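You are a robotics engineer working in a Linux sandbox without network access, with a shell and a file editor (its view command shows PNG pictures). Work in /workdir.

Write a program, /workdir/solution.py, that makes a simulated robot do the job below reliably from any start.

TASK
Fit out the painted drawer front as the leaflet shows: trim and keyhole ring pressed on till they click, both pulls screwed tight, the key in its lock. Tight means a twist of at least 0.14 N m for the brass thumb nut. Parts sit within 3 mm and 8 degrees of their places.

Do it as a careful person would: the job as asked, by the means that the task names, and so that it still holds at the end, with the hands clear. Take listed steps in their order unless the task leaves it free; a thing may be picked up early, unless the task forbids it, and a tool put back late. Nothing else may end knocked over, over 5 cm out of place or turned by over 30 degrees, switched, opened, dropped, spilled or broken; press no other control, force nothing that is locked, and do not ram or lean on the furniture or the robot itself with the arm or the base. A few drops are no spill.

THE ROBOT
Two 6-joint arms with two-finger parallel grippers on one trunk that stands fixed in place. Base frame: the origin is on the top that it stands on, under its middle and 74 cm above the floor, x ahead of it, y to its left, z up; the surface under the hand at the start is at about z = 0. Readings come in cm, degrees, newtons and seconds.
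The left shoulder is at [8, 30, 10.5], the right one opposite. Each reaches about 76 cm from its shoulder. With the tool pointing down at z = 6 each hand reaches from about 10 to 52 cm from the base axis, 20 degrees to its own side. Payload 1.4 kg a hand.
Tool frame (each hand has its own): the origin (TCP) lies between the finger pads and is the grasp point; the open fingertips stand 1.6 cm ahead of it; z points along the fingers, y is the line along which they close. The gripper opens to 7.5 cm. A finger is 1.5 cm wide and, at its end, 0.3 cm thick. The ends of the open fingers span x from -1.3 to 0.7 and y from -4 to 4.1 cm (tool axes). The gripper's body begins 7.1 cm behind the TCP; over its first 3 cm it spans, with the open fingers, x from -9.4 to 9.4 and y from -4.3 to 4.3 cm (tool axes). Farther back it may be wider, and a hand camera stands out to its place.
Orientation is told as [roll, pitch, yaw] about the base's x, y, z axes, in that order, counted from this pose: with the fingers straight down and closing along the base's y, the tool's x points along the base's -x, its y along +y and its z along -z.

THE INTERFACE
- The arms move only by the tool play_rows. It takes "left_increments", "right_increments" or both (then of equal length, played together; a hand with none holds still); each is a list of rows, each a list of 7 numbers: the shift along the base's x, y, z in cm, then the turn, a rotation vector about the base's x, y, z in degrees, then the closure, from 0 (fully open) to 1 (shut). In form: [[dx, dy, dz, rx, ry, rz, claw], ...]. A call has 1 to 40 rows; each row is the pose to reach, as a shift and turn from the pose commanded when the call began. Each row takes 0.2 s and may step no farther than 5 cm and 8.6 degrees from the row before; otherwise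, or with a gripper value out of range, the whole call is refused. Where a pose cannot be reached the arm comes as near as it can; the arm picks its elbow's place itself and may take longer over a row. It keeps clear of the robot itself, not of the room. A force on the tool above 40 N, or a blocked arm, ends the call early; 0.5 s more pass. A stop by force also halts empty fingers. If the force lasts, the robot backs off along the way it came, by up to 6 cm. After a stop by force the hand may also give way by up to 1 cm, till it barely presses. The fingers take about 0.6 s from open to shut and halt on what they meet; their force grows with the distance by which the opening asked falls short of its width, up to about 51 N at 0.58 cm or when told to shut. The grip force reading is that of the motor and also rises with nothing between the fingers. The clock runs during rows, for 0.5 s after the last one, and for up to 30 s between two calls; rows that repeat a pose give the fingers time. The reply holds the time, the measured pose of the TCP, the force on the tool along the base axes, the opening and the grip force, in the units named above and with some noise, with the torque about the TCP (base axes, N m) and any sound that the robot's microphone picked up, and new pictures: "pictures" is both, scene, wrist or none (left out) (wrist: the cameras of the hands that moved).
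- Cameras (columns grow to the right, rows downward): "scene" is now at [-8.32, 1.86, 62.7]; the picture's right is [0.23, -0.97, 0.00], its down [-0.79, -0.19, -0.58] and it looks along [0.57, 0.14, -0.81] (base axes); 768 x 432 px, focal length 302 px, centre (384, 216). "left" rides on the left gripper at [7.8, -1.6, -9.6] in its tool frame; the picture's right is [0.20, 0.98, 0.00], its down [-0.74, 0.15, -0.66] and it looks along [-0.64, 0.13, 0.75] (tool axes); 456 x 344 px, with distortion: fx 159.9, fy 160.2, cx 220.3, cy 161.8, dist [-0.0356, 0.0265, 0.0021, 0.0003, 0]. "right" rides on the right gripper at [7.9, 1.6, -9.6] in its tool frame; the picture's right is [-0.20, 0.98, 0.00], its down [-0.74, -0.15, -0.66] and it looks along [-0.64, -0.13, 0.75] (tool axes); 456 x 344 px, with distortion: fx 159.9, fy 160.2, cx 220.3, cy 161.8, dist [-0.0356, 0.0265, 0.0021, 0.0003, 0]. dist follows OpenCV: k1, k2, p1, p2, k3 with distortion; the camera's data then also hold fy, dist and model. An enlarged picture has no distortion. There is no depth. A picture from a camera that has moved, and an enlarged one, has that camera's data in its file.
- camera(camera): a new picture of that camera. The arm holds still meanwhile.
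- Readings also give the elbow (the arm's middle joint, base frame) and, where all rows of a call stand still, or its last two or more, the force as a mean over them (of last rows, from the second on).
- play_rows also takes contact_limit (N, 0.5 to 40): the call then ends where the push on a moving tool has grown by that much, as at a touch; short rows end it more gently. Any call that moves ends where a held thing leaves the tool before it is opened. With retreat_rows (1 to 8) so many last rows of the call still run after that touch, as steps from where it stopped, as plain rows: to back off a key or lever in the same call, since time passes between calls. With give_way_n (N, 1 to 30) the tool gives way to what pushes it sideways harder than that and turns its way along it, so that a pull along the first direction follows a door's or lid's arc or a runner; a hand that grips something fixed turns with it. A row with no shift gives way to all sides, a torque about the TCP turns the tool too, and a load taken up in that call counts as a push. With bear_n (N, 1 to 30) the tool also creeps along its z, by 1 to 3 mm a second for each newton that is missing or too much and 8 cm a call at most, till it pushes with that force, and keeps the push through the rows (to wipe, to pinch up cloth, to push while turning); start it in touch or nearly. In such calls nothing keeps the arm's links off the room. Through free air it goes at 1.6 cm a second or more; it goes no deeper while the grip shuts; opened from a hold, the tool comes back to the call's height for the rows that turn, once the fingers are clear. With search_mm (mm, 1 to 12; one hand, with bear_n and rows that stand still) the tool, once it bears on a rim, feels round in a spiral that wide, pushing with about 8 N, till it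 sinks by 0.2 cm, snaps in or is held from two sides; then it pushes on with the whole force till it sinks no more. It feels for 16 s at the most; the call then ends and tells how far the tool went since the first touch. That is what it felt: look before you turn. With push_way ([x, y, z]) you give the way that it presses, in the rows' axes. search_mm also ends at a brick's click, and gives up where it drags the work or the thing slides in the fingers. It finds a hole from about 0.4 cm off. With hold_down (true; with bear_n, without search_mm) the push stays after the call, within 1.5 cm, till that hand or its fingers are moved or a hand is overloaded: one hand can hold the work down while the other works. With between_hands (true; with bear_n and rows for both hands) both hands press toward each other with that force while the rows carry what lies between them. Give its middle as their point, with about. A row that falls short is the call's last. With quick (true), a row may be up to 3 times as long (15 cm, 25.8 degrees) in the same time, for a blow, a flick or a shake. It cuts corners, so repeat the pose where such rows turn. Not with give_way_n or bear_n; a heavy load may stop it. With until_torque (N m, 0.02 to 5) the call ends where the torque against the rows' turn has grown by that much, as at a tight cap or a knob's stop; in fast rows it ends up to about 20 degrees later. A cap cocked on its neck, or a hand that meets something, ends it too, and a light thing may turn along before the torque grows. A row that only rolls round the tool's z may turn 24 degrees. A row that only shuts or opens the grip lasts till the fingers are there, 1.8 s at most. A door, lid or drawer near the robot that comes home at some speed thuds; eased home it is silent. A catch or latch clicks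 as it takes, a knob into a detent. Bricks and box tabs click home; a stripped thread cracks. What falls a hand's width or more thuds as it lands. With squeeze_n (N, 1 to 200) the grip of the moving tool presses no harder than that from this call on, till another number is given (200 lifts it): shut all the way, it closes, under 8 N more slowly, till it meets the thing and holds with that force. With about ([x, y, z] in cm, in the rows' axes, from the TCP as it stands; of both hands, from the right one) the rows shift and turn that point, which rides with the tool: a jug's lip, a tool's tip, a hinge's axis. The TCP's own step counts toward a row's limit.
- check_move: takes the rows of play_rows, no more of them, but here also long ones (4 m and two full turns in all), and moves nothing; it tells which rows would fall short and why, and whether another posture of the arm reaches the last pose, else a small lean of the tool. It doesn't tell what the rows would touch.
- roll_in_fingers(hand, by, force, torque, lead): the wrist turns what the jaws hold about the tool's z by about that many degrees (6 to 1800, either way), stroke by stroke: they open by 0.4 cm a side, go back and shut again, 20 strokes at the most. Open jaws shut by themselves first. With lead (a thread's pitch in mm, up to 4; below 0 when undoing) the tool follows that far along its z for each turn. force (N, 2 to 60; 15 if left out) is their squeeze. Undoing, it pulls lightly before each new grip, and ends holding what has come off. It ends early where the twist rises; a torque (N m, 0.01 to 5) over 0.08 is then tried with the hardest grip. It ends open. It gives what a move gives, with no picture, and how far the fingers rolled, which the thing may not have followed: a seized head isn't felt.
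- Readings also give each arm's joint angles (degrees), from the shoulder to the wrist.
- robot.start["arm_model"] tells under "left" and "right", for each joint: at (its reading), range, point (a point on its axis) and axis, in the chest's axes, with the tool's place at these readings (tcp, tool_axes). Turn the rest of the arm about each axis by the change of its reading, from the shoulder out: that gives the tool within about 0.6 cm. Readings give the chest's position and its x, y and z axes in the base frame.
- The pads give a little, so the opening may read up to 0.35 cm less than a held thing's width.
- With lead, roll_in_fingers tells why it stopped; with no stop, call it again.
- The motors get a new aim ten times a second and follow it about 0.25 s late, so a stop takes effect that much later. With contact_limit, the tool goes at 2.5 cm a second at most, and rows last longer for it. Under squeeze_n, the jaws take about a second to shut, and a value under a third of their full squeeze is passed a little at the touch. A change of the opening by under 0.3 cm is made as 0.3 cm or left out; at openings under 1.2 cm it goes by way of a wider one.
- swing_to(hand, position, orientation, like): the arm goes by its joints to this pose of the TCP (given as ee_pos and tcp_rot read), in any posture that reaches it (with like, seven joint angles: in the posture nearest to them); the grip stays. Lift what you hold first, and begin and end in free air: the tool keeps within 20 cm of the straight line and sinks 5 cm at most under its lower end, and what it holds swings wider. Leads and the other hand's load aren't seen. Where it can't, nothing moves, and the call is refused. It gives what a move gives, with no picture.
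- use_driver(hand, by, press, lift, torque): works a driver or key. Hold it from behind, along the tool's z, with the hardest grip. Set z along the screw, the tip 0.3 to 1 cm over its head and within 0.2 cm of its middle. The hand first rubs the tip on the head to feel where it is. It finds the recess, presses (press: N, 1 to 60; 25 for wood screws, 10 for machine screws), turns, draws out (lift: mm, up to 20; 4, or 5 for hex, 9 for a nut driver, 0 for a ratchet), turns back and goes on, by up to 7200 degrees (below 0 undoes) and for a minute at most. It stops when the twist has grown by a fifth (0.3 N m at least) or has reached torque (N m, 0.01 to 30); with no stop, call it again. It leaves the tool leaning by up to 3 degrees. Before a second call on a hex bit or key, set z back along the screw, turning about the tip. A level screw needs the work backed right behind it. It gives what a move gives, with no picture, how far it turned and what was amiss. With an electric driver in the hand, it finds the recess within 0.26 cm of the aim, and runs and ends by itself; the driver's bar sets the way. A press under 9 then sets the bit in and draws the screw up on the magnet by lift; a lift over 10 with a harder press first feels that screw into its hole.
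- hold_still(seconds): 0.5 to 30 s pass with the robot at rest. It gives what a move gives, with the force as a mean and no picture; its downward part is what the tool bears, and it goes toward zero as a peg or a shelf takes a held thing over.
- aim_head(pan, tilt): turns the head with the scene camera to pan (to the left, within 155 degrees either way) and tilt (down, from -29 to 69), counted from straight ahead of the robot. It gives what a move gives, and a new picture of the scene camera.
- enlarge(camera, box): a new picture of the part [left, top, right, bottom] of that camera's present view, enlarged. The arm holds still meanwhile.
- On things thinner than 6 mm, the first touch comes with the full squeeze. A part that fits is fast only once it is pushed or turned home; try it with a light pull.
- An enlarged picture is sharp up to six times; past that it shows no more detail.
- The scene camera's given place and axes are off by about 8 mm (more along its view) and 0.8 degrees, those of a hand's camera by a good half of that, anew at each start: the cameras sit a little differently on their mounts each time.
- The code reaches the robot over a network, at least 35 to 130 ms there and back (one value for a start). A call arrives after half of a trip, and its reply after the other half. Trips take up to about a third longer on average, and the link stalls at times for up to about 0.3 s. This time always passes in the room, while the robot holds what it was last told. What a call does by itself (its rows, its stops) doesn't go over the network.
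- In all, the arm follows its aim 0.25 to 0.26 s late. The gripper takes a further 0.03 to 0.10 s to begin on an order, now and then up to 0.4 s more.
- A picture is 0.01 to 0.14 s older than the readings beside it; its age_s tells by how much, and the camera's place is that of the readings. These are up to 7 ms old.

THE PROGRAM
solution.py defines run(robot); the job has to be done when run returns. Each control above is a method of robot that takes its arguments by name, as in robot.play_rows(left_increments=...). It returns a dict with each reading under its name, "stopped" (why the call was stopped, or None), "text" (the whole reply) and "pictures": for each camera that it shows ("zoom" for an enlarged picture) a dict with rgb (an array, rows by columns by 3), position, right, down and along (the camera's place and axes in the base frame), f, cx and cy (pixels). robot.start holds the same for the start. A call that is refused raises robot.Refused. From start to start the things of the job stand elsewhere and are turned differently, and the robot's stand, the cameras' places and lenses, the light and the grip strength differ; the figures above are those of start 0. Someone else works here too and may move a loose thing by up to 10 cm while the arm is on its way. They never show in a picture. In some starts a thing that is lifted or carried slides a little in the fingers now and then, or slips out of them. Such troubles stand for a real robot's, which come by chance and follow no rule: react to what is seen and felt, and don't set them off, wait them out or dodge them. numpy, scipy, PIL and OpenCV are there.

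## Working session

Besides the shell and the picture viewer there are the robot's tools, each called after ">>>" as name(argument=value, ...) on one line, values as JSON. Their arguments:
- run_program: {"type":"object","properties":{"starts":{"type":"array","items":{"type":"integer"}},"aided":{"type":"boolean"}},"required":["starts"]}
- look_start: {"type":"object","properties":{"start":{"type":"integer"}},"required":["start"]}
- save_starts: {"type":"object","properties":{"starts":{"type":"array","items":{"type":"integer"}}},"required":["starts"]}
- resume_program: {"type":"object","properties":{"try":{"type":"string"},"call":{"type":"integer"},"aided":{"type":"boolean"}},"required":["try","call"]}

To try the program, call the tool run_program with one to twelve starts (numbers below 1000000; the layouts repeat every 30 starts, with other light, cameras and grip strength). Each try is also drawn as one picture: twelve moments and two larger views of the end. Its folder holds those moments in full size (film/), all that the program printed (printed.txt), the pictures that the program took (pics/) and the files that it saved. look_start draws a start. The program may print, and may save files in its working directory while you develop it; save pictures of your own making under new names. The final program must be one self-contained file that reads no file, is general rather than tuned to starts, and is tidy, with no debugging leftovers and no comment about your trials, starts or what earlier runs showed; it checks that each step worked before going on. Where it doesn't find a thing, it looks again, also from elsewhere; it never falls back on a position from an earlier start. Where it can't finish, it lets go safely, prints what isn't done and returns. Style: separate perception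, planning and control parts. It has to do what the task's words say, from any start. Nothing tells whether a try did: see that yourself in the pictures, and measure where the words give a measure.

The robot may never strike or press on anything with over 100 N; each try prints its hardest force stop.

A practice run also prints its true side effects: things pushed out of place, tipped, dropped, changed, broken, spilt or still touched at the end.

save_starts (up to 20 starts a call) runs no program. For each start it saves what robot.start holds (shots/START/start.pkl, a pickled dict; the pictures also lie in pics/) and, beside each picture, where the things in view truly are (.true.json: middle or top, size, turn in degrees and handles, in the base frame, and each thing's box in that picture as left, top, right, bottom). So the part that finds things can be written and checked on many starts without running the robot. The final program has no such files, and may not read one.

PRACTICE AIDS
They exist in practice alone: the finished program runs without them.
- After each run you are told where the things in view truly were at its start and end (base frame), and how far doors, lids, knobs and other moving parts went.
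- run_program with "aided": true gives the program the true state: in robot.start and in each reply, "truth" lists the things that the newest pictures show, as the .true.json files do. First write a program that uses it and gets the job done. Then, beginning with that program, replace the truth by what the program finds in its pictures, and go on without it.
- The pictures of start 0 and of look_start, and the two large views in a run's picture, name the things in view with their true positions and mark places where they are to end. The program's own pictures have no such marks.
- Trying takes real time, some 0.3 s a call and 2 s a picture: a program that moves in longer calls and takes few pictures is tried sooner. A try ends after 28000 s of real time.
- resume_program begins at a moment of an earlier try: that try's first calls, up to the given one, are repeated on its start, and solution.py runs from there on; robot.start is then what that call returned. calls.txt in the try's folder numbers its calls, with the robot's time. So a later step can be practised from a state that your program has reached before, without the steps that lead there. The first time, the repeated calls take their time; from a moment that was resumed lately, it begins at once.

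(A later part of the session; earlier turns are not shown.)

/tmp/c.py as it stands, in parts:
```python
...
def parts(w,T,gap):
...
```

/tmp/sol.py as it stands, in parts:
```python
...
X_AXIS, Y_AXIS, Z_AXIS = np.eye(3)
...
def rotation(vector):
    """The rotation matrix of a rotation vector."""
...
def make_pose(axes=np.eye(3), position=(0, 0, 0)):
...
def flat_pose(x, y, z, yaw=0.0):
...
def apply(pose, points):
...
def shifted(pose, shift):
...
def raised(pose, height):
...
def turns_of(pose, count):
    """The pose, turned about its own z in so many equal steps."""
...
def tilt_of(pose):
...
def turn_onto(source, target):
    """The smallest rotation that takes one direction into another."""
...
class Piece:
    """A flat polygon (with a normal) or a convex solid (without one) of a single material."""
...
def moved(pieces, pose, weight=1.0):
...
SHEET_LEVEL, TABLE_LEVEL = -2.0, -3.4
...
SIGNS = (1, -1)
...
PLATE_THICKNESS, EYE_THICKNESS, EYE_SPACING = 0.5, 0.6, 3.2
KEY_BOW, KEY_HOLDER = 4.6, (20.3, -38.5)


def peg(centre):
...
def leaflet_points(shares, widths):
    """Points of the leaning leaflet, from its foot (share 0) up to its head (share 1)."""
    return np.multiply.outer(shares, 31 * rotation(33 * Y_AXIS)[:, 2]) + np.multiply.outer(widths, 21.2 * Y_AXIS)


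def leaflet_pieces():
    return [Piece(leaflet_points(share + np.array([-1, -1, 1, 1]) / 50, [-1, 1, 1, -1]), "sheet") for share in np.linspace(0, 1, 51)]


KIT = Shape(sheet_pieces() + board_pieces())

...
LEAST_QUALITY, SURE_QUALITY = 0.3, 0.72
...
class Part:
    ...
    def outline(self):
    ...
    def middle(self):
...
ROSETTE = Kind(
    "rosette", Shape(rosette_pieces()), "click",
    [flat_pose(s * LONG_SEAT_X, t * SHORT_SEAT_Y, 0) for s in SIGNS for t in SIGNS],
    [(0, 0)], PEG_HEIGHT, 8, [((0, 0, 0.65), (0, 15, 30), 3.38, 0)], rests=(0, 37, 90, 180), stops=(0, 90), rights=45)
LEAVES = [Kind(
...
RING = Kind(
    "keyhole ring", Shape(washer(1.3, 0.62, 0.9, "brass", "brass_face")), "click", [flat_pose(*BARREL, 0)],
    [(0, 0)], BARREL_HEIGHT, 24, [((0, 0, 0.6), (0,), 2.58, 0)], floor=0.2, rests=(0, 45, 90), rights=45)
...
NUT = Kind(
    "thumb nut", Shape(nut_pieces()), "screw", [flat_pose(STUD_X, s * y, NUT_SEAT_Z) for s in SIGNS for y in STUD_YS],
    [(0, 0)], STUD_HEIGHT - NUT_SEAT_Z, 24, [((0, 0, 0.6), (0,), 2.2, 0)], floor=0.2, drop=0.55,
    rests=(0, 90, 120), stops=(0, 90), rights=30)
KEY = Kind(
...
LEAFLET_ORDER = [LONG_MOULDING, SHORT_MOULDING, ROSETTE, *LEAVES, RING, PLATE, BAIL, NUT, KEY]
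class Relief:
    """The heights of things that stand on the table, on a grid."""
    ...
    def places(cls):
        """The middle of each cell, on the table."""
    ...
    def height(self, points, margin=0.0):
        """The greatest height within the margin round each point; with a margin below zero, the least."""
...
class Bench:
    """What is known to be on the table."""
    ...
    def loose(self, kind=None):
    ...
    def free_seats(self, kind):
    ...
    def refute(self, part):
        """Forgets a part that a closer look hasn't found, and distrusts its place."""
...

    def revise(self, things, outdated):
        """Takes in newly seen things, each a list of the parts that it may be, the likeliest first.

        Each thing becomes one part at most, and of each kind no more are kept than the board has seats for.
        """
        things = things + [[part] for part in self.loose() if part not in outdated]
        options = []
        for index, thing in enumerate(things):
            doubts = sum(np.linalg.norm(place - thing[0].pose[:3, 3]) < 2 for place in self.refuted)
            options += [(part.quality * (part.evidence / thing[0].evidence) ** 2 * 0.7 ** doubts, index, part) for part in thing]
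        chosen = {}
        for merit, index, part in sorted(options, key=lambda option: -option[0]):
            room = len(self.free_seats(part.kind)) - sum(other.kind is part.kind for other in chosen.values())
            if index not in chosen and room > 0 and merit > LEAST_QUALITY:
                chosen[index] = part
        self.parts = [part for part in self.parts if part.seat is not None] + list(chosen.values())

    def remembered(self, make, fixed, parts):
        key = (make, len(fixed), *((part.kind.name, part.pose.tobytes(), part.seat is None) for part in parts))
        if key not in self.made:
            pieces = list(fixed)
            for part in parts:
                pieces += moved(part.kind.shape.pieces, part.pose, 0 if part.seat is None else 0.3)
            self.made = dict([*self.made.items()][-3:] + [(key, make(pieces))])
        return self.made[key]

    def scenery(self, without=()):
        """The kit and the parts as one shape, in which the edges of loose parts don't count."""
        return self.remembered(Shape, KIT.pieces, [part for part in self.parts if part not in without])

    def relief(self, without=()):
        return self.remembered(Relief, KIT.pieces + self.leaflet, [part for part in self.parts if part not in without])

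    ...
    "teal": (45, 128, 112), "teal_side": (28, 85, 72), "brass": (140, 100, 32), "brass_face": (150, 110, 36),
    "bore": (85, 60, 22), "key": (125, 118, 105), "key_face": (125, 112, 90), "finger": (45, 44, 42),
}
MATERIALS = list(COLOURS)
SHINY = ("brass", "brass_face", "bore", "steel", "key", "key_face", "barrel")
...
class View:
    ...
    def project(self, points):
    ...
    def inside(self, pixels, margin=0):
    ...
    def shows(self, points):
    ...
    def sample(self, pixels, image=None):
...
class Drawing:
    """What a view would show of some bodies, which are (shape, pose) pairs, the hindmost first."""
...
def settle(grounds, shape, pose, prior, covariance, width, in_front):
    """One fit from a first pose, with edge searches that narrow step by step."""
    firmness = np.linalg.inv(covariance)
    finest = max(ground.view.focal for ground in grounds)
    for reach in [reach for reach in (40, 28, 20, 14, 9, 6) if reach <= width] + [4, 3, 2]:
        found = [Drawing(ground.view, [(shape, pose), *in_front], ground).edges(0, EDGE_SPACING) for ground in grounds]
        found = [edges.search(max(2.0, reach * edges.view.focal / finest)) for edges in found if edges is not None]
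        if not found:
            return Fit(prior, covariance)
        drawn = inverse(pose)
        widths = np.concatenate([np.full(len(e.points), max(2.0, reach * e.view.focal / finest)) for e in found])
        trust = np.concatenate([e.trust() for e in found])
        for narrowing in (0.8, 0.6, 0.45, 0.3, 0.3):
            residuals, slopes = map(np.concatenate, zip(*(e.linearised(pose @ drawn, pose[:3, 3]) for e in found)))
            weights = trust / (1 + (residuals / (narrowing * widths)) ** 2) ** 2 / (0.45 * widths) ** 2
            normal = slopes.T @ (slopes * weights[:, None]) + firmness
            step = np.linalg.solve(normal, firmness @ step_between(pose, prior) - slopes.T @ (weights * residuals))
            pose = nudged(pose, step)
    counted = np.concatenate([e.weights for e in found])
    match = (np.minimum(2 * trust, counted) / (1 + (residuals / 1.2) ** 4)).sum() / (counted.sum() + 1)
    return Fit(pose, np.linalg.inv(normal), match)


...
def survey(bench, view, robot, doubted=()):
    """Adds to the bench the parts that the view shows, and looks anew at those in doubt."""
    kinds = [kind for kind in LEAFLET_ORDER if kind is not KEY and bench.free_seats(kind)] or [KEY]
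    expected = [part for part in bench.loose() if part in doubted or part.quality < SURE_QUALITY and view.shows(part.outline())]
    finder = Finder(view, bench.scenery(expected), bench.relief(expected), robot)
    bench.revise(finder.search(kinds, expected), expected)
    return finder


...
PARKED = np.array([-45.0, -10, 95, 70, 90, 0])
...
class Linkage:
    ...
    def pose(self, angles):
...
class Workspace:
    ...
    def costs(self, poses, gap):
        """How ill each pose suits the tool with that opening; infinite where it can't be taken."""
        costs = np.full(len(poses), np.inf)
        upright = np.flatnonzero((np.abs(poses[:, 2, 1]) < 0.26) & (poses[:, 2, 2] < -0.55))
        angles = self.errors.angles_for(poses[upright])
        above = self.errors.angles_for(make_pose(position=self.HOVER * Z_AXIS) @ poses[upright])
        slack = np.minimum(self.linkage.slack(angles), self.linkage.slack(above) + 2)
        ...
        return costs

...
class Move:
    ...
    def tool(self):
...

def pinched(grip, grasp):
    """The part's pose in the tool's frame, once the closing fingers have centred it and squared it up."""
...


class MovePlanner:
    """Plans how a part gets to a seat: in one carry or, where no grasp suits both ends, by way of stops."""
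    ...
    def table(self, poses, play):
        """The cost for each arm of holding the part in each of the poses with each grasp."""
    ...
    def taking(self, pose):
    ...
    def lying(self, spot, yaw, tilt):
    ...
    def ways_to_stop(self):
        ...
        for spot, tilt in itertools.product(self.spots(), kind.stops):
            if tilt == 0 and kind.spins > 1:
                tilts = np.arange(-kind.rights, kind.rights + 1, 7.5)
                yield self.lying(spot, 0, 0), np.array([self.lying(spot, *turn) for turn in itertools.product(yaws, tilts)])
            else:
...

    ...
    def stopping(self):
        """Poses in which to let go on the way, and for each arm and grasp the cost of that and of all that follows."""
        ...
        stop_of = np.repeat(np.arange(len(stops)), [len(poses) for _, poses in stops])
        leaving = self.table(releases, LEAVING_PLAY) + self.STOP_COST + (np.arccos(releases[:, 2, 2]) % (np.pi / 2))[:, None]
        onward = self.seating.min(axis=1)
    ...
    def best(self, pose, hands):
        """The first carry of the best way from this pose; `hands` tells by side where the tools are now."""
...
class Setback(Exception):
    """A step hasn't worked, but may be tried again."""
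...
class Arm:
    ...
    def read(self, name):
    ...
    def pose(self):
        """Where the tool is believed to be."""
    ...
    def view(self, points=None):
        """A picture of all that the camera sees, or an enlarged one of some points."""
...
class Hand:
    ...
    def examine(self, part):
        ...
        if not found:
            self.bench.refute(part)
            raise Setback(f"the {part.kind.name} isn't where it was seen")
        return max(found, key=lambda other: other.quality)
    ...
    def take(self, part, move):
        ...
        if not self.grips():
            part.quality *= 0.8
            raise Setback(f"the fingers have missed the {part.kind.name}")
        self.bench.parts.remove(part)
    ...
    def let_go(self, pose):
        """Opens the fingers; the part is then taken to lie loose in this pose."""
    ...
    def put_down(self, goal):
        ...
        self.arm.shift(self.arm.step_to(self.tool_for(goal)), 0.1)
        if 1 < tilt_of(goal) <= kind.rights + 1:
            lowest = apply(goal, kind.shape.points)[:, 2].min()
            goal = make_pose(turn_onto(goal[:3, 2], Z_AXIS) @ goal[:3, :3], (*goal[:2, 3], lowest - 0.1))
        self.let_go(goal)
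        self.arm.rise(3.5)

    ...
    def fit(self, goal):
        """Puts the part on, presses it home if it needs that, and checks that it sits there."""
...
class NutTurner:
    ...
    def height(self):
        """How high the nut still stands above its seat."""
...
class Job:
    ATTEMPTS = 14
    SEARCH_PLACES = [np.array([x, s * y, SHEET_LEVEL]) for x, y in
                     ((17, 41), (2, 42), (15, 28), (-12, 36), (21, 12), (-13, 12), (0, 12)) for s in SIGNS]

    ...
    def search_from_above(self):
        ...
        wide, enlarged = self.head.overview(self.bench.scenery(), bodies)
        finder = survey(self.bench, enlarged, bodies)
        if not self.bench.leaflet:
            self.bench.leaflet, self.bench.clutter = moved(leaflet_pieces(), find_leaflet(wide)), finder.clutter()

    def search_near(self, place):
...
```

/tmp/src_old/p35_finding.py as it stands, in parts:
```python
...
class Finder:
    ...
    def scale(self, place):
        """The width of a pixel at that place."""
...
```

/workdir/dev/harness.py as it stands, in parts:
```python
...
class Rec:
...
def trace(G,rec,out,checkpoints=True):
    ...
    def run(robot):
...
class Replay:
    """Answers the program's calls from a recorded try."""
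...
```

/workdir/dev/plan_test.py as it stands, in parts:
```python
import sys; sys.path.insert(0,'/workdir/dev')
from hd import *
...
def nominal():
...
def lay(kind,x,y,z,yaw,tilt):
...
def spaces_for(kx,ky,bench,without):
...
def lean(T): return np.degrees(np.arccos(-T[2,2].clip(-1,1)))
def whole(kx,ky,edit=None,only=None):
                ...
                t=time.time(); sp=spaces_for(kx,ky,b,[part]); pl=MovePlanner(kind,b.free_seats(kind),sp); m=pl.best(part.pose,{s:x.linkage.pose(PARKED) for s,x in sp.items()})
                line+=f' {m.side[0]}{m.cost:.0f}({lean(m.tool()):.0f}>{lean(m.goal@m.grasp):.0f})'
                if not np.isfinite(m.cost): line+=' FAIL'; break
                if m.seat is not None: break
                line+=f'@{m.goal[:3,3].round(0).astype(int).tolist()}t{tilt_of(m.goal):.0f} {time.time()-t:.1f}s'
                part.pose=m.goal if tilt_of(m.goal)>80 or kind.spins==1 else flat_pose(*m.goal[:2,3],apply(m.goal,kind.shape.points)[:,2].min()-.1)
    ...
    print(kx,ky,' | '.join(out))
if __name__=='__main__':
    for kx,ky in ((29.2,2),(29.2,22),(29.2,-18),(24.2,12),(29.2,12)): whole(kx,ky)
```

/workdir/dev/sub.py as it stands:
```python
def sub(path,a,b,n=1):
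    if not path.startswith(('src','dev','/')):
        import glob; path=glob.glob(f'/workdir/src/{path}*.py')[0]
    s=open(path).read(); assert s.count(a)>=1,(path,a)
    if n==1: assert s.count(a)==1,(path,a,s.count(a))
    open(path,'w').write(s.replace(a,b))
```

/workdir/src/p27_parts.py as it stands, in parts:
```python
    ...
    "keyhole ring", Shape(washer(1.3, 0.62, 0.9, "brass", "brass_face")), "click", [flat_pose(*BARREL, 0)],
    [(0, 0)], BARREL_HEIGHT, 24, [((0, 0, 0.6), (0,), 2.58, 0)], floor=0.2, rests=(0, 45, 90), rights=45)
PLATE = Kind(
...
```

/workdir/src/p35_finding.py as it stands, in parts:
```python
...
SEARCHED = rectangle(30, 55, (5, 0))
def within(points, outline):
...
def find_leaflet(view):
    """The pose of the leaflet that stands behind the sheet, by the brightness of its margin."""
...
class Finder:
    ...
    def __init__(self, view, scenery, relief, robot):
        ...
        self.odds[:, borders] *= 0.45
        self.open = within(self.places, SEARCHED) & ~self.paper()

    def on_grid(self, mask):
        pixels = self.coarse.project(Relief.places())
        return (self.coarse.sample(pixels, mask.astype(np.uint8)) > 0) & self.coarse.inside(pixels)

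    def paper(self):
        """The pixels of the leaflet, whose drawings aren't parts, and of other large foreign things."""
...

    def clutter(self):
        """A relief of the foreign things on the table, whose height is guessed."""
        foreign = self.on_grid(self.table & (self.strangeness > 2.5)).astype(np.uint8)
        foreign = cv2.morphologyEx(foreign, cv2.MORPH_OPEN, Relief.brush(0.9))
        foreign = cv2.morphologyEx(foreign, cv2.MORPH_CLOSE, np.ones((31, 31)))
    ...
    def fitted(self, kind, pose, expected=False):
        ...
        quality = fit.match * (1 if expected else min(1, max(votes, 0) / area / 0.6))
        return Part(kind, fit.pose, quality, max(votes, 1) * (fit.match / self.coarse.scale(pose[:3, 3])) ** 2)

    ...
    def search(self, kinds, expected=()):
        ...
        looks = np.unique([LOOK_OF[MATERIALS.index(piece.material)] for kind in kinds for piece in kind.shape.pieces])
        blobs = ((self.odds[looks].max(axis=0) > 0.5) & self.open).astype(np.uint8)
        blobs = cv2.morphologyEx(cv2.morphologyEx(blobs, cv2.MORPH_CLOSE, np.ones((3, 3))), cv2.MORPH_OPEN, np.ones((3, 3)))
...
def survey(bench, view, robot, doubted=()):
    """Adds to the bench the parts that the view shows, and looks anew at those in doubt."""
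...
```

```bash
cd /workdir; cat > dev/odd_test.py <<'EOF'
import sys; sys.path.insert(0,'/workdir/dev')
from plan_test import *
def scan(kx,ky,kind,places,tilts,yaws=range(0,360,30)):
    b=Bench(); b.parts=[]; b.leaflet=moved(leaflet_pieces(),flat_pose(24.7,0,TABLE_LEVEL))
    for p in nominal():
        if LEAFLET_ORDER.index(p.kind)<LEAFLET_ORDER.index(kind): p.seat=p.pose=b.free_seats(p.kind)[0]
        if p.kind is not kind: b.parts.append(p)
    sp=spaces_for(kx,ky,b,[]); t=time.time(); pl=MovePlanner(kind,b.free_seats(kind),sp); H={s:x.linkage.pose(PARKED) for s,x in sp.items()}
    for x,y in places:
        for tilt in tilts:
            z=float(b.relief().height(np.array([x,y,0.]))); out=[]
            for yaw in (yaws if tilt%180 else [0]):
                P=lay(kind,x,y,z,yaw,tilt); P=shifted(P,np.r_[(np.array([x,y,0])-Part(kind,P).middle())[:2],0])
                m=pl.best(P,H); out.append(f"{m.cost:.0f}"+('' if not np.isfinite(m.cost) else ('s' if m.seat is not None else f"t{tilt_of(m.goal):.0f}")+f"l{lean(m.tool()):.0f}"))
            print(kx,ky,kind.name[:5],(x,y),tilt,' '.join(out))
if __name__=='__main__':
    for kx,ky in ((29.2,22),(29.2,12)): scan(kx,ky,NUT,[(0,45),(15,45),(22,45),(27.6,43.5),(24.7,27)],(0,90,120))
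EOF
python3 dev/odd_test.py
```

```text
29.2 22 thumb (0, 45) 0 6sl0
29.2 22 thumb (0, 45) 90 21t90l0 21t90l0 21t90l0 21t90l0 21t90l0 14t30l30 14t30l30 14t30l30 14t30l30 14t30l30 14t30l30 14t30l30
29.2 22 thumb (0, 45) 120 23t90l8 23t90l0 23t90l0 23t90l0 23t90l8 22t90l15 23t90l23 42t30l47 inf inf 23t90l15 22t90l15
29.2 22 thumb (15, 45) 0 14t23l23
29.2 22 thumb (15, 45) 90 24t90l23 24t90l23 23t90l23 24t90l23 26t30l27 14t30l30 14t30l30 14t30l30 14t30l30 14t30l30 21t30l38 26t30l27
29.2 22 thumb (15, 45) 120 30t90l15 35t90l19 34t90l19 30t90l15 27t90l20 24t30l45 41t30l47 inf inf inf 28t90l20 28t90l15
29.2 22 thumb (22, 45) 0 15t30l30
29.2 22 thumb (22, 45) 90 28t90l38 26t90l30 25t90l30 34t90l27 inf 25t30l33 14t30l38 14t30l30 14t30l38 25t30l33 inf 35t90l27
29.2 22 thumb (22, 45) 120 inf inf inf inf inf 29t90l27 inf inf inf inf 28t90l27 inf
29.2 22 thumb (27.6, 43.5) 0 18t30l38
29.2 22 thumb (27.6, 43.5) 90 36t90l33 28t90l38 28t90l38 39t90l40 inf 25t30l33 30t30l40 14t30l38 30t30l40 25t30l40 inf 55t90l47
29.2 22 thumb (27.6, 43.5) 120 inf inf inf inf inf 41t30l47 inf inf inf inf inf inf
29.2 22 thumb (24.7, 27) 0 13t15l15
29.2 22 thumb (24.7, 27) 90 24t90l15 26t90l15 69t90l15 51t90l27 29t30l21 14t30l30 14t30l30 14t30l30 17t30l23 42t30l27 77t90l17 27t90l15
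29.2 22 thumb (24.7, 27) 120 29t90l15 30t90l15 63t90l15 41t90l19 53t90l15 29t90l33 inf inf inf 69t90l20 79t90l15 31t90l15
29.2 12 thumb (0, 45) 0 6sl0
29.2 12 thumb (0, 45) 90 15t30l23 19t30l15 19t30l15 18t30l15 14t30l30 14t30l30 14t30l38 14t30l30 14t30l30 14t30l30 14t30l30 15t30l23
29.2 12 thumb (0, 45) 120 22t90l15 22t90l8 22t90l8 22t90l15 22t90l15 22t90l15 23t30l45 42t30l47 inf 87t90l40 22t90l15 22t90l15
29.2 12 thumb (15, 45) 0 7sl0
29.2 12 thumb (15, 45) 90 21t90l8 21t90l8 21t90l8 21t90l8 15t30l23 14t30l38 14t30l38 14t30l38 14t30l38 14t30l38 14t30l30 21t90l8
29.2 12 thumb (15, 45) 120 24t90l8 24t90l8 24t90l8 24t90l0 23t90l8 23t90l15 40t30l47 inf inf 28t90l27 22t90l15 24t90l0
29.2 12 thumb (22, 45) 0 14t23l23
29.2 12 thumb (22, 45) 90 23t90l23 22t90l15 23t90l23 24t90l23 25t30l21 14t30l38 14t30l38 14t30l38 14t30l38 14t30l38 25t30l21 24t90l23
29.2 12 thumb (22, 45) 120 30t90l15 28t90l15 30t90l15 28t90l13 27t90l20 23t30l45 40t30l47 inf inf 24t90l15 28t90l20 28t90l13
29.2 12 thumb (27.6, 43.5) 0 15t30l30
29.2 12 thumb (27.6, 43.5) 90 26t90l30 25t90l30 25t90l30 33t90l21 26t30l33 19t30l45 14t30l38 14t30l38 14t30l38 15t30l30 28t90l17 28t90l38
29.2 12 thumb (27.6, 43.5) 120 inf inf inf inf 28t90l20 23t30l45 40t30l47 inf 43t30l47 24t90l30 inf inf
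29.2 12 thumb (24.7, 27) 0 13t8l8
29.2 12 thumb (24.7, 27) 90 23t90l15 24t90l8 65t90l8 26t90l8 16t30l38 14t30l38 14t30l38 14t30l38 16t30l15 28t30l15 66t90l8 24t90l8
29.2 12 thumb (24.7, 27) 120 29t90l15 26t90l8 62t90l8 27t90l8 27t90l15 inf inf inf inf 42t90l19 63t90l8 26t90l8
```

```bash
cd /workdir; cat > dev/t.py <<'EOF'
import sys; sys.path.insert(0,'/workdir/dev')
from sub import sub
sub('p60','(np.abs(poses[:, 2, 1]) < 0.26)','(np.abs(poses[:, 2, 1]) < 0.52)')
sub('p27','rests=(0, 90, 120), stops=(0, 90), rights=30','rests=(0, 90, 120), stops=(0, 90, 120), rights=30')
sub('p27','rests=(0, 37, 90, 180), stops=(0, 90), rights=45','rests=(0, 37, 90, 180), stops=(0, 90, 180), rights=45')
sub('p60','''            if tilt == 0 and kind.spins > 1:
                tilts = np.arange(-kind.rights, kind.rights + 1, 7.5)
                yield self.lying(spot, 0, 0), np.array(''','''            if tilt % 180 == 0 and kind.spins > 1:
                tilts = tilt + np.arange(-kind.rights, kind.rights + 1, 7.5)
                yield self.lying(spot, 0, tilt), np.array(''')
sub('p60','''+ self.STOP_COST + (np.arccos(releases[:, 2, 2]) % (np.pi / 2))[:, None]''','''+ self.STOP_COST + topples[:, None]''')
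sub('p60','''        leaving = self.table(releases''','''        topples = np.radians([abs(tilt_of(pose) - tilt_of(rest)) for rest, poses in stops for pose in poses])
        leaving = self.table(releases''')
sub('p80','''        if 1 < tilt_of(goal) <= kind.rights + 1:
            lowest = apply(goal, kind.shape.points)[:, 2].min()
            goal = make_pose(turn_onto(goal[:3, 2], Z_AXIS) @ goal[:3, :3], (*goal[:2, 3], lowest - 0.1))
        self.let_go(goal)
''','''        self.let_go(toppled(kind, goal))
''')
sub('p60','''def pinched(''','''def toppled(kind, pose):
    """How a part comes to rest that is let go in this pose: a round one falls flat if it leans only a little."""
    if abs(pose[2, 2]) < np.cos(np.radians(kind.rights + 1)):
        return pose
    flat = make_pose(turn_onto(pose[:3, 2], np.sign(pose[2, 2]) * Z_AXIS) @ pose[:3, :3], pose[:3, 3])
    lowest = [apply(either, kind.shape.points)[:, 2].min() for either in (pose, flat)]
    return raised(flat, lowest[0] - lowest[1] - 0.1)


def pinched(''')
EOF
python3 dev/t.py; python3 dev/build.py; time python3 dev/odd_test.py
```

```text
29.2 22 thumb (0, 45) 0 6sl0
29.2 22 thumb (0, 45) 90 21t90l0 21t90l0 21t90l0 21t90l0 21t90l0 14t30l30 14t30l30 14t30l30 14t30l30 14t30l30 14t30l30 14t30l30
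29.2 22 thumb (0, 45) 120 23t90l8 23t90l0 23t90l0 23t90l0 23t90l8 22t90l15 23t90l23 42t30l47 inf inf 23t90l15 22t90l15
29.2 22 thumb (15, 45) 0 14t23l23
29.2 22 thumb (15, 45) 90 24t90l23 24t90l23 23t90l23 24t90l23 26t30l27 14t30l30 14t30l30 14t30l30 14t30l30 14t30l30 21t30l38 26t30l27
29.2 22 thumb (15, 45) 120 30t90l15 30t120l23 30t120l23 30t90l15 27t90l20 24t30l45 41t30l47 inf inf inf 28t90l20 28t90l15
29.2 22 thumb (22, 45) 0 15t30l30
29.2 22 thumb (22, 45) 90 28t90l38 26t90l30 25t90l30 34t90l27 47t90l30 25t30l33 14t30l38 14t30l30 14t30l38 25t30l33 47t90l30 35t90l27
29.2 22 thumb (22, 45) 120 35t120l38 33t120l30 32t120l30 37t120l32 38t90l31 29t90l27 inf inf inf inf 28t90l27 41t90l26
29.2 22 thumb (27.6, 43.5) 0 18t30l38
29.2 22 thumb (27.6, 43.5) 90 36t90l33 28t90l38 28t90l38 39t90l40 47t90l30 25t30l33 30t30l40 14t30l38 30t30l40 25t30l40 47t90l30 55t90l47
29.2 22 thumb (27.6, 43.5) 120 43t120l39 35t120l38 35t120l38 45t120l31 38t90l31 41t30l47 inf inf inf inf 38t90l31 43t90l28
29.2 22 thumb (24.7, 27) 0 13t15l15
29.2 22 thumb (24.7, 27) 90 24t90l15 26t90l15 69t90l15 51t90l27 29t30l21 14t30l30 14t30l30 14t30l30 17t30l23 42t30l27 77t90l17 27t90l15
29.2 22 thumb (24.7, 27) 120 29t120l15 30t120l15 62t120l15 41t90l19 53t90l15 29t90l33 inf inf inf 69t90l20 79t90l15 31t120l15
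29.2 12 thumb (0, 45) 0 6sl0
29.2 12 thumb (0, 45) 90 15t30l23 19t30l15 19t30l15 18t30l15 14t30l30 14t30l30 14t30l38 14t30l30 14t30l30 14t30l30 14t30l30 15t30l23
29.2 12 thumb (0, 45) 120 22t90l15 22t90l8 22t90l8 22t90l15 22t90l15 22t90l15 23t30l45 42t30l47 inf 38t90l31 22t90l15 22t90l15
29.2 12 thumb (15, 45) 0 7sl0
29.2 12 thumb (15, 45) 90 21t90l8 21t90l8 21t90l8 21t90l8 15t30l23 14t30l38 14t30l38 14t30l38 14t30l38 14t30l38 14t30l30 21t90l8
29.2 12 thumb (15, 45) 120 24t90l8 24t90l8 24t90l8 24t90l0 23t90l8 23t90l15 40t30l47 inf inf 28t90l27 22t90l15 24t90l0
29.2 12 thumb (22, 45) 0 14t23l23
29.2 12 thumb (22, 45) 90 23t90l23 22t90l15 23t90l23 24t90l23 25t30l21 14t30l38 14t30l38 14t30l38 14t30l38 14t30l38 25t30l21 24t90l23
29.2 12 thumb (22, 45) 120 29t120l23 28t120l15 29t120l23 28t90l13 27t90l20 23t30l45 40t30l47 inf inf 24t90l15 28t90l20 28t90l13
29.2 12 thumb (27.6, 43.5) 0 15t30l30
29.2 12 thumb (27.6, 43.5) 90 26t90l30 25t90l30 25t90l30 33t90l21 26t30l33 19t30l45 14t30l38 14t30l38 14t30l38 15t30l30 28t90l17 28t90l38
29.2 12 thumb (27.6, 43.5) 120 31t120l30 31t120l30 31t120l30 34t120l25 28t90l20 23t30l45 40t30l47 inf 43t30l47 24t90l30 38t90l31 35t120l25
29.2 12 thumb (24.7, 27) 0 13t8l8
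29.2 12 thumb (24.7, 27) 90 23t90l15 24t90l8 65t90l8 26t90l8 16t30l38 14t30l38 14t30l38 14t30l38 16t30l15 28t30l15 66t90l8 24t90l8
29.2 12 thumb (24.7, 27) 120 28t120l15 26t90l8 62t90l8 27t90l8 27t90l15 inf inf inf inf 42t90l19 48t120l39 26t90l8
real	0m6.479s
user	0m6.618s
sys	0m0.060s
```

```bash
cd /workdir; cat > dev/t.py <<'EOF'
import sys; sys.path.insert(0,'/workdir/dev')
from plan_test import *
kind=NUT
b=Bench(); b.parts=[]; b.leaflet=moved(leaflet_pieces(),flat_pose(24.7,0,TABLE_LEVEL))
sp=spaces_for(29.2,22,b,[]); pl=MovePlanner(kind,b.free_seats(kind),sp)
for yaw in (60,240):
    P=lay(kind,0,45,TABLE_LEVEL,yaw,120); T=pl.taking(P)[0].min(0); L=pl.stopping[1][0].min(0)
    ang=np.degrees(np.arccos(-pl.grasps[:,2,2]))*np.sign(pl.grasps[:,0,2])
    print(yaw,[(round(a),round(t,1),round(l,1)) for a,t,l in zip(ang.tolist(),T.tolist(),L.tolist()) if np.isfinite(t)][::2])
print(sp['left'].linkage.limits)
EOF
python3 dev/t.py
```

```text
60 [(158, 10.4, 28.5), (150, 2.3, 27.2), (142, 1.3, 26.1), (135, 0.6, 24.3), (128, 0.1, 22.7), (120, 0.6, 21.4)]
240 [(-82, 10.4, 26.1), (-90, 2.3, inf), (-98, 1.3, inf), (-105, 0.6, inf), (-112, 0.1, inf), (-120, 0.0, inf)]
[[-148.  173.]
 [ -88.  118.]
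 [   2.  175.]
 [ -88.   88.]
 [   2.  178.]
 [-118.  118.]]
```

```bash
cd /workdir; cat > dev/t.py <<'EOF'
import sys; sys.path.insert(0,'/workdir/dev')
from sub import sub
sub('p60','yield pose, pose[None]','yield pose, turns_of(pose, min(kind.symmetry, 2))')
EOF
python3 dev/t.py; python3 dev/build.py; cat > dev/t.py <<'EOF'
import sys; sys.path.insert(0,'/workdir/dev')
from odd_test import *
scan(29.2,22,NUT,[(0,45),(22,45),(27.6,43.5),(24.7,27)],(90,120))
scan(29.2,-18,NUT,[(22,-45),(0,45)],(90,120))
scan(29.2,17,ROSETTE,[(26.9,25.8),(22,44),(26,-26)],(0,37,90,180))
scan(29.2,17,RING,[(26.9,25.8),(22,44)],(0,45,90))
EOF
time python3 dev/t.py
```

```text
29.2 22 thumb (0, 45) 90 21t90l0 21t90l0 21t90l0 21t90l0 21t90l0 14t30l30 14t30l30 14t30l30 14t30l30 14t30l30 14t30l30 14t30l30
29.2 22 thumb (0, 45) 120 23t90l8 23t90l0 23t90l0 23t90l0 23t90l8 22t90l15 22t90l15 22t90l15 22t90l15 22t90l15 22t90l15 22t90l15
29.2 22 thumb (22, 45) 90 28t90l38 26t90l30 25t90l30 34t90l27 47t90l30 25t30l33 14t30l38 14t30l30 14t30l38 25t30l33 47t90l30 28t90l17
29.2 22 thumb (22, 45) 120 35t120l38 33t120l30 32t120l30 37t120l32 38t90l31 29t90l27 25t90l38 23t90l30 25t90l38 28t90l33 28t90l27 38t90l31
29.2 22 thumb (27.6, 43.5) 90 36t90l33 28t90l38 28t90l38 39t90l40 47t90l30 25t30l33 30t30l40 14t30l38 30t30l40 25t30l40 47t90l30 37t90l33
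29.2 22 thumb (27.6, 43.5) 120 43t120l39 35t120l38 35t120l38 39t120l32 38t90l31 41t30l47 38t90l40 25t90l38 38t90l40 38t90l40 38t90l31 39t90l26
29.2 22 thumb (24.7, 27) 90 24t90l15 26t90l15 69t90l15 51t90l27 29t30l21 14t30l30 14t30l30 14t30l30 17t30l23 42t30l27 76t90l17 27t90l15
29.2 22 thumb (24.7, 27) 120 29t120l15 30t120l15 62t120l15 39t90l13 28t90l20 23t90l23 22t90l23 22t90l15 23t90l23 38t90l13 74t90l13 31t120l15
29.2 -18 thumb (22, -45) 90 26t90l30 26t90l30 27t90l15 33t90l21 24t30l30 22t30l30 14t30l30 15t30l30 26t30l27 33t90l21 34t90l30 26t90l23
29.2 -18 thumb (22, -45) 120 32t120l30 29t90l13 32t90l13 37t90l27 27t90l27 28t90l33 23t90l30 24t90l30 29t90l13 33t90l19 35t120l25 31t120l23
29.2 -18 thumb (0, 45) 90 14t30l23 14t30l30 14t30l30 14t30l30 14t30l30 14t30l38 14t30l38 14t30l30 14t30l30 14t30l30 14t30l30 15t30l23
29.2 -18 thumb (0, 45) 120 22t90l15 22t90l15 22t90l15 22t90l15 23t90l15 22t90l15 22t90l15 22t90l15 22t90l15 22t90l15 22t90l15 22t90l15
29.2 17 roset (26.9, 25.8) 0 5sl23
29.2 17 roset (26.9, 25.8) 37 13t45l31 16t45l38 18sl30 15sl25 5sl22 5sl30 5sl30 12sl37 14t8l11 17t23l13 12t45l23 12t45l23
29.2 17 roset (26.9, 25.8) 90 23t90l30 30t90l30 35t45l31 27t38l21 13t45l23 13t45l23 12t45l30 17sl38 22t45l27 23t45l17 22t90l23 21t90l23
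29.2 17 roset (26.9, 25.8) 180 39t158l23
29.2 17 roset (22, 44) 0 5sl23
29.2 17 roset (22, 44) 37 27t15l26 12t45l23 11t45l23 13t45l31 15sl25 15sl26 17t0l31 5sl30 5sl30 6sl37 61sl18 40t45l23
29.2 17 roset (22, 44) 90 49t90l40 22t90l23 21t90l23 23t90l30 31t38l21 22t45l23 23t38l40 12t45l23 12t45l23 13t45l38 27t45l21 32t90l23
29.2 17 roset (22, 44) 180 38t158l23
29.2 17 roset (26, -26) 0 7sl30
29.2 17 roset (26, -26) 37 13t45l23 12t45l23 20t15l19 12t45l16 15t0l11 5sl30 5sl30 6sl30 14sl26 6sl15 15sl25 14t45l31
29.2 17 roset (26, -26) 90 22t90l23 22t90l23 39t45l31 21t90l15 26t30l33 13t45l30 13t45l30 13t45l23 23t45l21 14t45l15 23t45l21 24t90l30
29.2 17 roset (26, -26) 180 38t165l15
29.2 17 keyho (26.9, 25.8) 0 6sl23
29.2 17 keyho (26.9, 25.8) 45 14t45l30 15t45l19 14t45l14 13sl11 6sl23 6sl23 6sl30 7sl38 14t38l12 14t45l14 13t45l23 12t45l23
29.2 17 keyho (26.9, 25.8) 90 inf 42t45l31 22t45l17 18t45l21 13t45l23 12t45l23 12t45l30 15t45l38 18t45l27 19t45l17 39t45l30 inf
29.2 17 keyho (22, 44) 0 6sl23
29.2 17 keyho (22, 44) 45 47t45l40 13t45l23 12t45l23 14t45l30 14t45l11 12sl23 19sl33 10sl31 6sl23 6sl30 28t45l33 40t45l23
29.2 17 keyho (22, 44) 90 78t45l31 inf inf 32t45l30 19t45l27 21sl45 43t45l40 19t45l27 12t45l23 13t45l30 25t45l15 71t45l15
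real	0m12.204s
user	0m12.267s
sys	0m0.140s
```

```bash
cd /workdir; sed -i 's/floor=0.2, rests=(0, 45, 90), rights=45)/floor=0.2,\n    rests=(0, 45, 90), stops=(0, 90), rights=45)/' src/p27*.py; grep -n "q0.00" runs/019_start*/trace.txt | cut -c1-230; grep -n -B6 "isn't where" runs/019_start5/trace.txt | cut -c1-200 | head -30; cat dev/pics.py
```

```text
runs/019_start1/trace.txt:212: 298    302   598   measure loc[-0.11 -0.07  0.13  0.3   0.2   0.1 ] m0.95 -> thumb nut [ 15.87 -35.06  -2.11] y160 t1 q0.00 d [0. 0. 0. 0. 0. 0.]
runs/019_start11/trace.txt:475: 870    816  1343   measure loc[ 0.   -0.06 -0.06 -0.1   0.09  0.  ] m0.97 -> rosette [ 20.31 -31.93  -1.92] y-179 t1 q0.00 d [-0.78 -0.1  -0.05  0.05 -0.32 -0.38]
runs/019_start3/trace.txt:151: 204    173   300   measure loc[-0.05 -0.04  0.12 -0.17 -0.12  0.02] m0.94 -> thumb nut [ 8.92 32.73 -2.1 ] y-139 t1 q0.00 d [ 0.  0.  0. -0. -0.  0.]
88-  95     97   150  travel right [ 31.91 -17.3    4.87] y-60 l39 miss [-0.72 -1.51  2.03] 4s
89-  97     97   151   measure loc[-0.04 -0.08  0.19 -0.16 -0.01  0.  ] m0.93 -> back plate [ 33.2  -16.94  -3.27] y-147 t2 q0.10 d [ 0.04 -0.4   0.03 -0.46  1.52  1.55]
90-  97     97   152 survey: 
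91-       lost: ['back plate'] known 16
92- 101     97   155 survey: 
93-       lost: [] known 16
94: 101     97   155 SETBACK the back plate isn't where it was seen
95: 101     97   155 PRINT Setback: the back plate isn't where it was seen
from harness import picture_files
import sys,cv2,numpy as np,glob
# pics.py run_start width cols call call ...
r=sys.argv[1].replace('_','_start'); w=int(sys.argv[2]); cols=int(sys.argv[3]); ims=[]
for c in sys.argv[4:]:
    rr=r
    if ':' in c: rr,c=c.split(':'); rr=rr.replace('_','_start')
    im=cv2.imread(picture_files(f'/workdir/runs/{rr}')[int(c)]); im=cv2.resize(im,(w,int(w*.755)),interpolation=cv2.INTER_AREA)
    cv2.putText(im,c,(4,16),0,.55,(255,255,255),2); ims.append(im)
while len(ims)%cols: ims.append(0*ims[0])
cv2.imwrite('/workdir/pics/o.png',np.vstack([np.hstack(ims[i:i+cols]) for i in range(0,len(ims),cols)]))
```

```bash
cd /workdir; python3 dev/pics.py 019_3 420 3 203 204 019_1:297 019_1:298 019_5:96 019_5:97; sed -n 148,158p runs/019_start3/trace.txt | cut -c1-200;  sed -n 209,219p runs/019_start1/trace.txt | cut -c1-200
```

```text
 200    165   290 plan thumb nut [ 8.92 32.73 -2.1 ] y-139 t1 q0.93 left cost 4.5 take [ 8.88 32.67 -0.45] y56 l1 -> seat [ 1.6 16.7  1.1] y0 t0 [ 1.55 16.7   2.75] y0 l0 0.2s
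 201    171   294  travel right [ -3.96 -60.19  17.2 ] y-43 l22 miss [0.33 0.1  0.27] 6s
 202    173   298  travel left [ 8.88 32.91  4.59] y56 l1 miss [-0.15  0.17  0.17] 2s
 204    173   300   measure loc[-0.05 -0.04  0.12 -0.17 -0.12  0.02] m0.94 -> thumb nut [ 8.92 32.73 -2.1 ] y-139 t1 q0.00 d [ 0.  0.  0. -0. -0.  0.]
 204    173   300 survey: 
       lost: ['thumb nut'] known 16
 208    173   303 survey: 
       lost: [] known 16
 208    173   303 SETBACK the thumb nut isn't where it was seen
 208    173   303 PRINT Setback: the thumb nut isn't where it was seen
 208    173   303 BACK OFF left F[-2.5 -1.2 -0.9] M[ 0.01 -0.05 -0.03] gap3.59 g0.0 s[0. 0. 0.]
 295    293   588 ===== thumb nut cpu 30 rss 226
 295    293   589 plan thumb nut [ 15.87 -35.06  -2.11] y160 t1 q0.86 right cost 11.9 take [ 15.92 -35.1   -0.4 ] y-35 l7 -> STOP [-18.   -10.84  -3.27] y90 t8 [-18.   -10.97  -1.57] y90 l0 1.2s
 296    302   597  travel right [ 16.05 -35.24   5.21] y-35 l5 miss [0.05 0.06 0.66] 9s
 298    302   598   measure loc[-0.11 -0.07  0.13  0.3   0.2   0.1 ] m0.95 -> thumb nut [ 15.87 -35.06  -2.11] y160 t1 q0.00 d [0. 0. 0. 0. 0. 0.]
 298    302   598 survey: 
       lost: ['thumb nut'] known 13
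 302    302   602 survey: 
       thumb nut [ 13.42 -32.39  -2.19] y115 t0 q0.83 
       lost: [] known 14
 302    302   603 plan thumb nut [ 13.42 -32.39  -2.11] y115 t0 q0.83 right cost 10.4 take [ 13.36 -32.56  -0.39] y70 l7 -> STOP [-18.   -11.16  -3.27] y90 t8 [-18.   -11.13  -1.54] y90 l0 1.2s
 303    309   607  travel right [ 13.19 -32.64   4.19] y69 l6 miss [-0.11 -0.12 -0.4 ] 7s
```

View /workdir/pics/o.png

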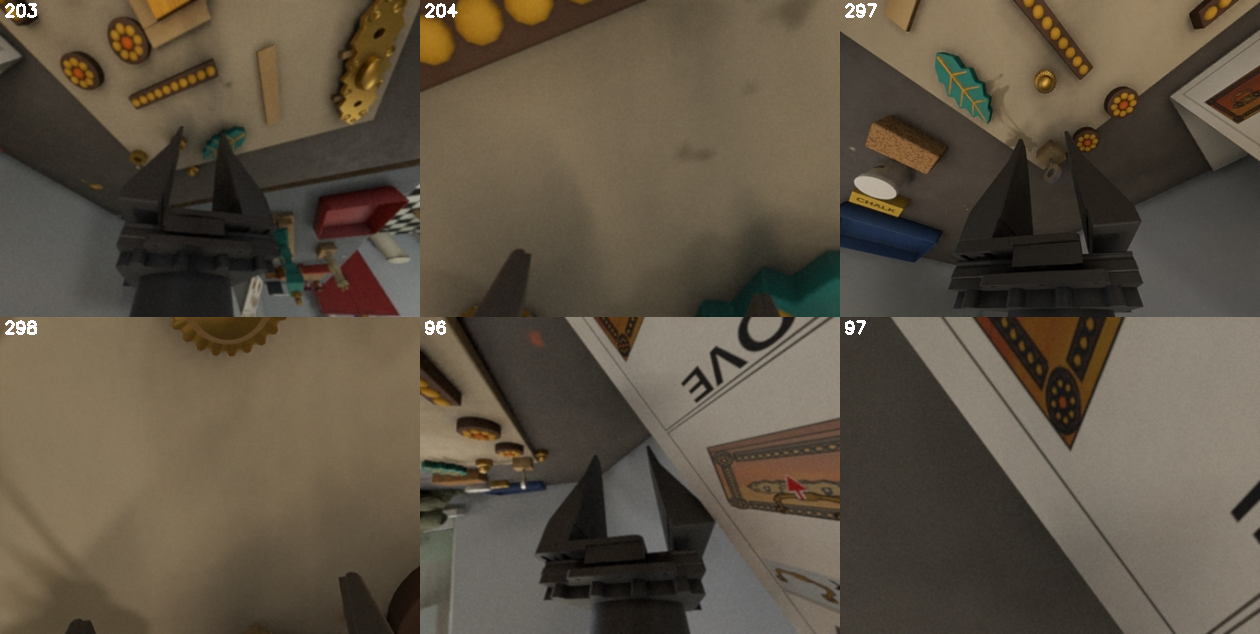

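```bash
cd /workdir; cat > dev/t.py <<'EOF'
import sys,re; sys.path.insert(0,'/workdir/dev')
from sub import sub
sub('p25','''def leaflet_pieces():
    return [Piece(leaflet_points(share + np.array([-1, -1, 1, 1]) / 50, [-1, 1, 1, -1]), "sheet") for share in np.linspace(0, 1, 51)]
''','''def leaflet_pieces():
    """The leaflet, a little enlarged, as a flight of narrow strips."""
    return [Piece(leaflet_points(share + np.array([-1, -1, 1, 1]) / 60, np.array([-1, 1, 1, -1]) * 1.03), "paper",
                  rotation(LEAFLET_LEAN * Y_AXIS) @ -X_AXIS, -8, 0) for share in np.linspace(0, 1, 41)]
''')
sub('p25','31 * rotation(33 * Y_AXIS)[:, 2]','31 * rotation(LEAFLET_LEAN * Y_AXIS)[:, 2]')
sub('p25','KEY_BOW, KEY_HOLDER = 4.6, (20.3, -38.5)\n','KEY_BOW, KEY_HOLDER = 4.6, (20.3, -38.5)\nLEAFLET_LEAN = 33\n')
sub('p30','''"finger": (45, 44, 42),
''','''"finger": (45, 44, 42),
    "paper": (190, 180, 165),
''')
sub('p28','''    def remembered(self, make, fixed, parts):
        key = (make, len(fixed), *(''','''    def remembered(self, make, parts):
        key = (make, len(self.leaflet), *(''')
sub('p28','pieces = list(fixed)','pieces = KIT.pieces + self.leaflet')
sub('p28','self.remembered(Shape, KIT.pieces, [','self.remembered(Shape, [')
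sub('p28','self.remembered(Relief, KIT.pieces + self.leaflet, [','self.remembered(Relief, [')
s=open('src/p35_finding.py').read()
a=s.index('    def on_grid'); b=s.index('    def clutter')
s=s[:a]+s[b:]
open('src/p35_finding.py','w').write(s)
sub('p35','''        self.open = within(self.places, SEARCHED) & ~self.paper()
''','')
sub('p35','& self.open)','& within(self.places, SEARCHED))')
sub('p35','''        foreign = self.on_grid(self.table & (self.strangeness > 2.5)).astype(np.uint8)
''','''        pixels = self.coarse.project(Relief.places())
        foreign = self.coarse.sample(pixels, (self.table & (self.strangeness > 2.5)).astype(np.uint8)) * self.coarse.inside(pixels)
''')
sub('p35','max(votes, 1) * (fit.match / self.coarse.scale(pose[:3, 3])) ** 2)','max(votes, 1) * (max(fit.match, 0.01) / self.coarse.scale(pose[:3, 3])) ** 2)')
sub('p90','''        finder = survey(self.bench, enlarged, bodies)
        if not self.bench.leaflet:
            self.bench.leaflet, self.bench.clutter = moved(leaflet_pieces(), find_leaflet(wide)), finder.clutter()
''','''        self.bench.leaflet = self.bench.leaflet or moved(leaflet_pieces(), find_leaflet(wide))
        known = list(self.bench.parts)
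        self.bench.clutter = survey(self.bench, enlarged, bodies).clutter()
        for part in set(self.bench.parts) - set(known):
            part.quality *= SURE_QUALITY
''')
sub('p80','''        if not found:
            self.bench.refute(part)
            raise Setback(f"the {part.kind.name} isn't where it was seen")
        return max(found, key=lambda other: other.quality)
''','''        best = max(found, key=lambda other: other.quality, default=part)
        if not found or best.quality < 0.5 - 0.07 * self.bench.doubts(best):
            self.bench.refute(best)
            raise Setback(f"the {part.kind.name} isn't where it was seen")
        return best
''')
sub('p28','''    def revise(self''','''    def doubts(self, part):
        return sum(np.linalg.norm(place - part.pose[:3, 3]) < 2 for place in self.refuted)

    def revise(self''')
sub('p28','''            doubts = sum(np.linalg.norm(place - thing[0].pose[:3, 3]) < 2 for place in self.refuted)
            options += [(part.quality * (part.evidence / thing[0].evidence) ** 2 * 0.7 ** doubts, index, part) for part in thing]
''','''            options += [(part.quality * (part.evidence / thing[0].evidence) ** 2 * 0.8 ** self.doubts(part), index, part)
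                        for part in thing]
''')
sub('p80','''            part.quality *= 0.8
''','''            self.bench.refute(part)
''')
sub('p90','''((17, 41), (2, 42), (15, 28), (-12, 36), (21, 12), (-13, 12), (0, 12)) for s in SIGNS]''','''((17, 41), (2, 42), (-12, 36), (15, 28), (21, 12), (0, 12), (-13, 12)) for s in SIGNS]''')
EOF
python3 dev/t.py; python3 dev/build.py; grep -n "Piece(\|def __init__(self, pieces=())" -A0 src/p28*.py; sed -n '/def searches/,/def find/p' src/p90*.py
```

```text
7:    def __init__(self, pieces=()):
    def searches(self):
        """Ways to look for a part: with the head, then with a hand, first near where one has gone missing."""
        for _ in range(3):
            yield self.search_from_above
            missed = self.bench.refuted[-1:]
            for place in sorted(self.SEARCH_PLACES, key=lambda place: np.linalg.norm(place - missed) if missed else 0):
                yield functools.partial(self.search_near, place)
            yield self.bench.expect_key

    def find(self, kind, searches):
```

```bash
cd /workdir; cat > dev/t.py <<'EOF'
import sys,re; sys.path.insert(0,'/workdir/dev')
from sub import sub
sub('p90','part.quality *= SURE_QUALITY','part.quality = min(part.quality, SURE_QUALITY - 0.01)')
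sub('p90','''np.array([x, s * y, SHEET_LEVEL]) for x, y in
                     ((17, 41), (2, 42), (-12, 36), (15, 28), (21, 12), (0, 12), (-13, 12)) for s in SIGNS]''',
'''np.array([x, s * y, SHEET_LEVEL]) for ring in
                     (((17, 41), (2, 42), (-12, 36), (15, 28)), ((21, 12), (0, 12), (-13, 12))) for s in SIGNS for x, y in ring]''')
sub('p35','''    expected = [part for part in bench.loose() if part in doubted or part.quality < SURE_QUALITY and view.shows(part.outline())]
''','''    hidden = (Drawing(view, robot).ids > 0).astype(np.uint8)
    plain = [part for part in bench.loose() if view.shows(part.outline()) and view.scale(part.middle()) > 10
             and view.sample(view.project(part.outline()[None]), hidden).mean() < 0.2]
    expected = [part for part in bench.loose() if part in doubted or part in plain and part.quality < SURE_QUALITY]
''')
EOF
python3 dev/t.py; python3 dev/build.py "only={0:'gKlRR',1:'NN',4:'gKN',6:'KgR',11:'RRN',2:'RRRR',14:'RRS',12:'NNS'},wall=1500"; cat > dev/t.py <<'EOF'
import sys; sys.path.insert(0,'/workdir/dev')
from hd import *
import harness, sol
G=vars(sol)
r=harness.Replay('/workdir/runs/019_start11',until=8)
import io
class R: n=0; t=0
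harness.trace(G,r,sys.stdout,False)
try: sol.Job(r).run()
except harness.Done: pass
EOF
python3 dev/t.py | cut -c1-200
```

```text
   0      0     0 kit [29.38 17.1   3.4 ] y0 t0 m0.86
   0      0     0 ===== long moulding cpu 1 rss 128
   1      3     0  travel left [-4.02 32.46 17.64] y45 l25 miss [-0.25  0.12  0.06] 3s
   2      6     0  travel right [ -4.31 -66.43  17.57] y-45 l25 miss [-0.04  0.07 -0.  ] 3s
   7      7     1 overview m0.91 [1257  873]
   7      7     1 leaflet [25.1 -3.  -3.4] y0 t0
   7      7     4 survey: 
       long moulding [14.66  0.02 -2.02] y-180 t1 q0.98 
       short moulding [10.86 29.06 -2.04] y-90 t1 q0.98 
       rosette [26.91 25.79 -1.97] y61 t179 q0.96 
       keyhole ring [20.36 38.55 -2.04] y56 t1 q0.93 
       bail [  1.06 -33.52  -1.59] y0 t1 q0.93 
       thumb nut [ 15.96 -36.42  -0.45] y159 t122 q0.90 
       short moulding [  9.7  -28.78  -1.98] y-113 t1 q0.89 
       back plate [ -7.19 -34.49  -1.2 ] y-180 t1 q0.88 
       left leaf [ 8.14 38.62 -2.02] y0 t0 q0.88 
       right leaf [  7.72 -39.91  -2.09] y-117 t0 q0.86 
       thumb nut [ 15.87 -41.76  -2.14] y152 t1 q0.86 
       rosette [ 18.86 -23.6   -2.02] y170 t0 q0.86 
       rosette [20.14 31.53 -2.01] y-129 t1 q0.86 
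       rosette [ 20.17 -31.49  -2.02] y-179 t1 q0.84 
       thumb nut [28.04 42.26 -1.85] y-55 t123 q0.76 
       thumb nut [15.18 43.33 -3.53] y-155 t1 q0.70 
       lost: [] known 17
   7      7     4 plan long moulding [14.66  0.02 -1.94] y-180 t1 q0.71 left cost 3.1 take [14.64  0.06 -0.24] y-90 l1 -> seat [7.1 0.  0. ] y180 t0 [7.1  0.05 1.7 ] y-90 l0 0.1s
   8     18     4  travel left [ 1.63 13.84  8.93] y-0 l10 miss [ 0.18 -0.16  0.07] 11s
```

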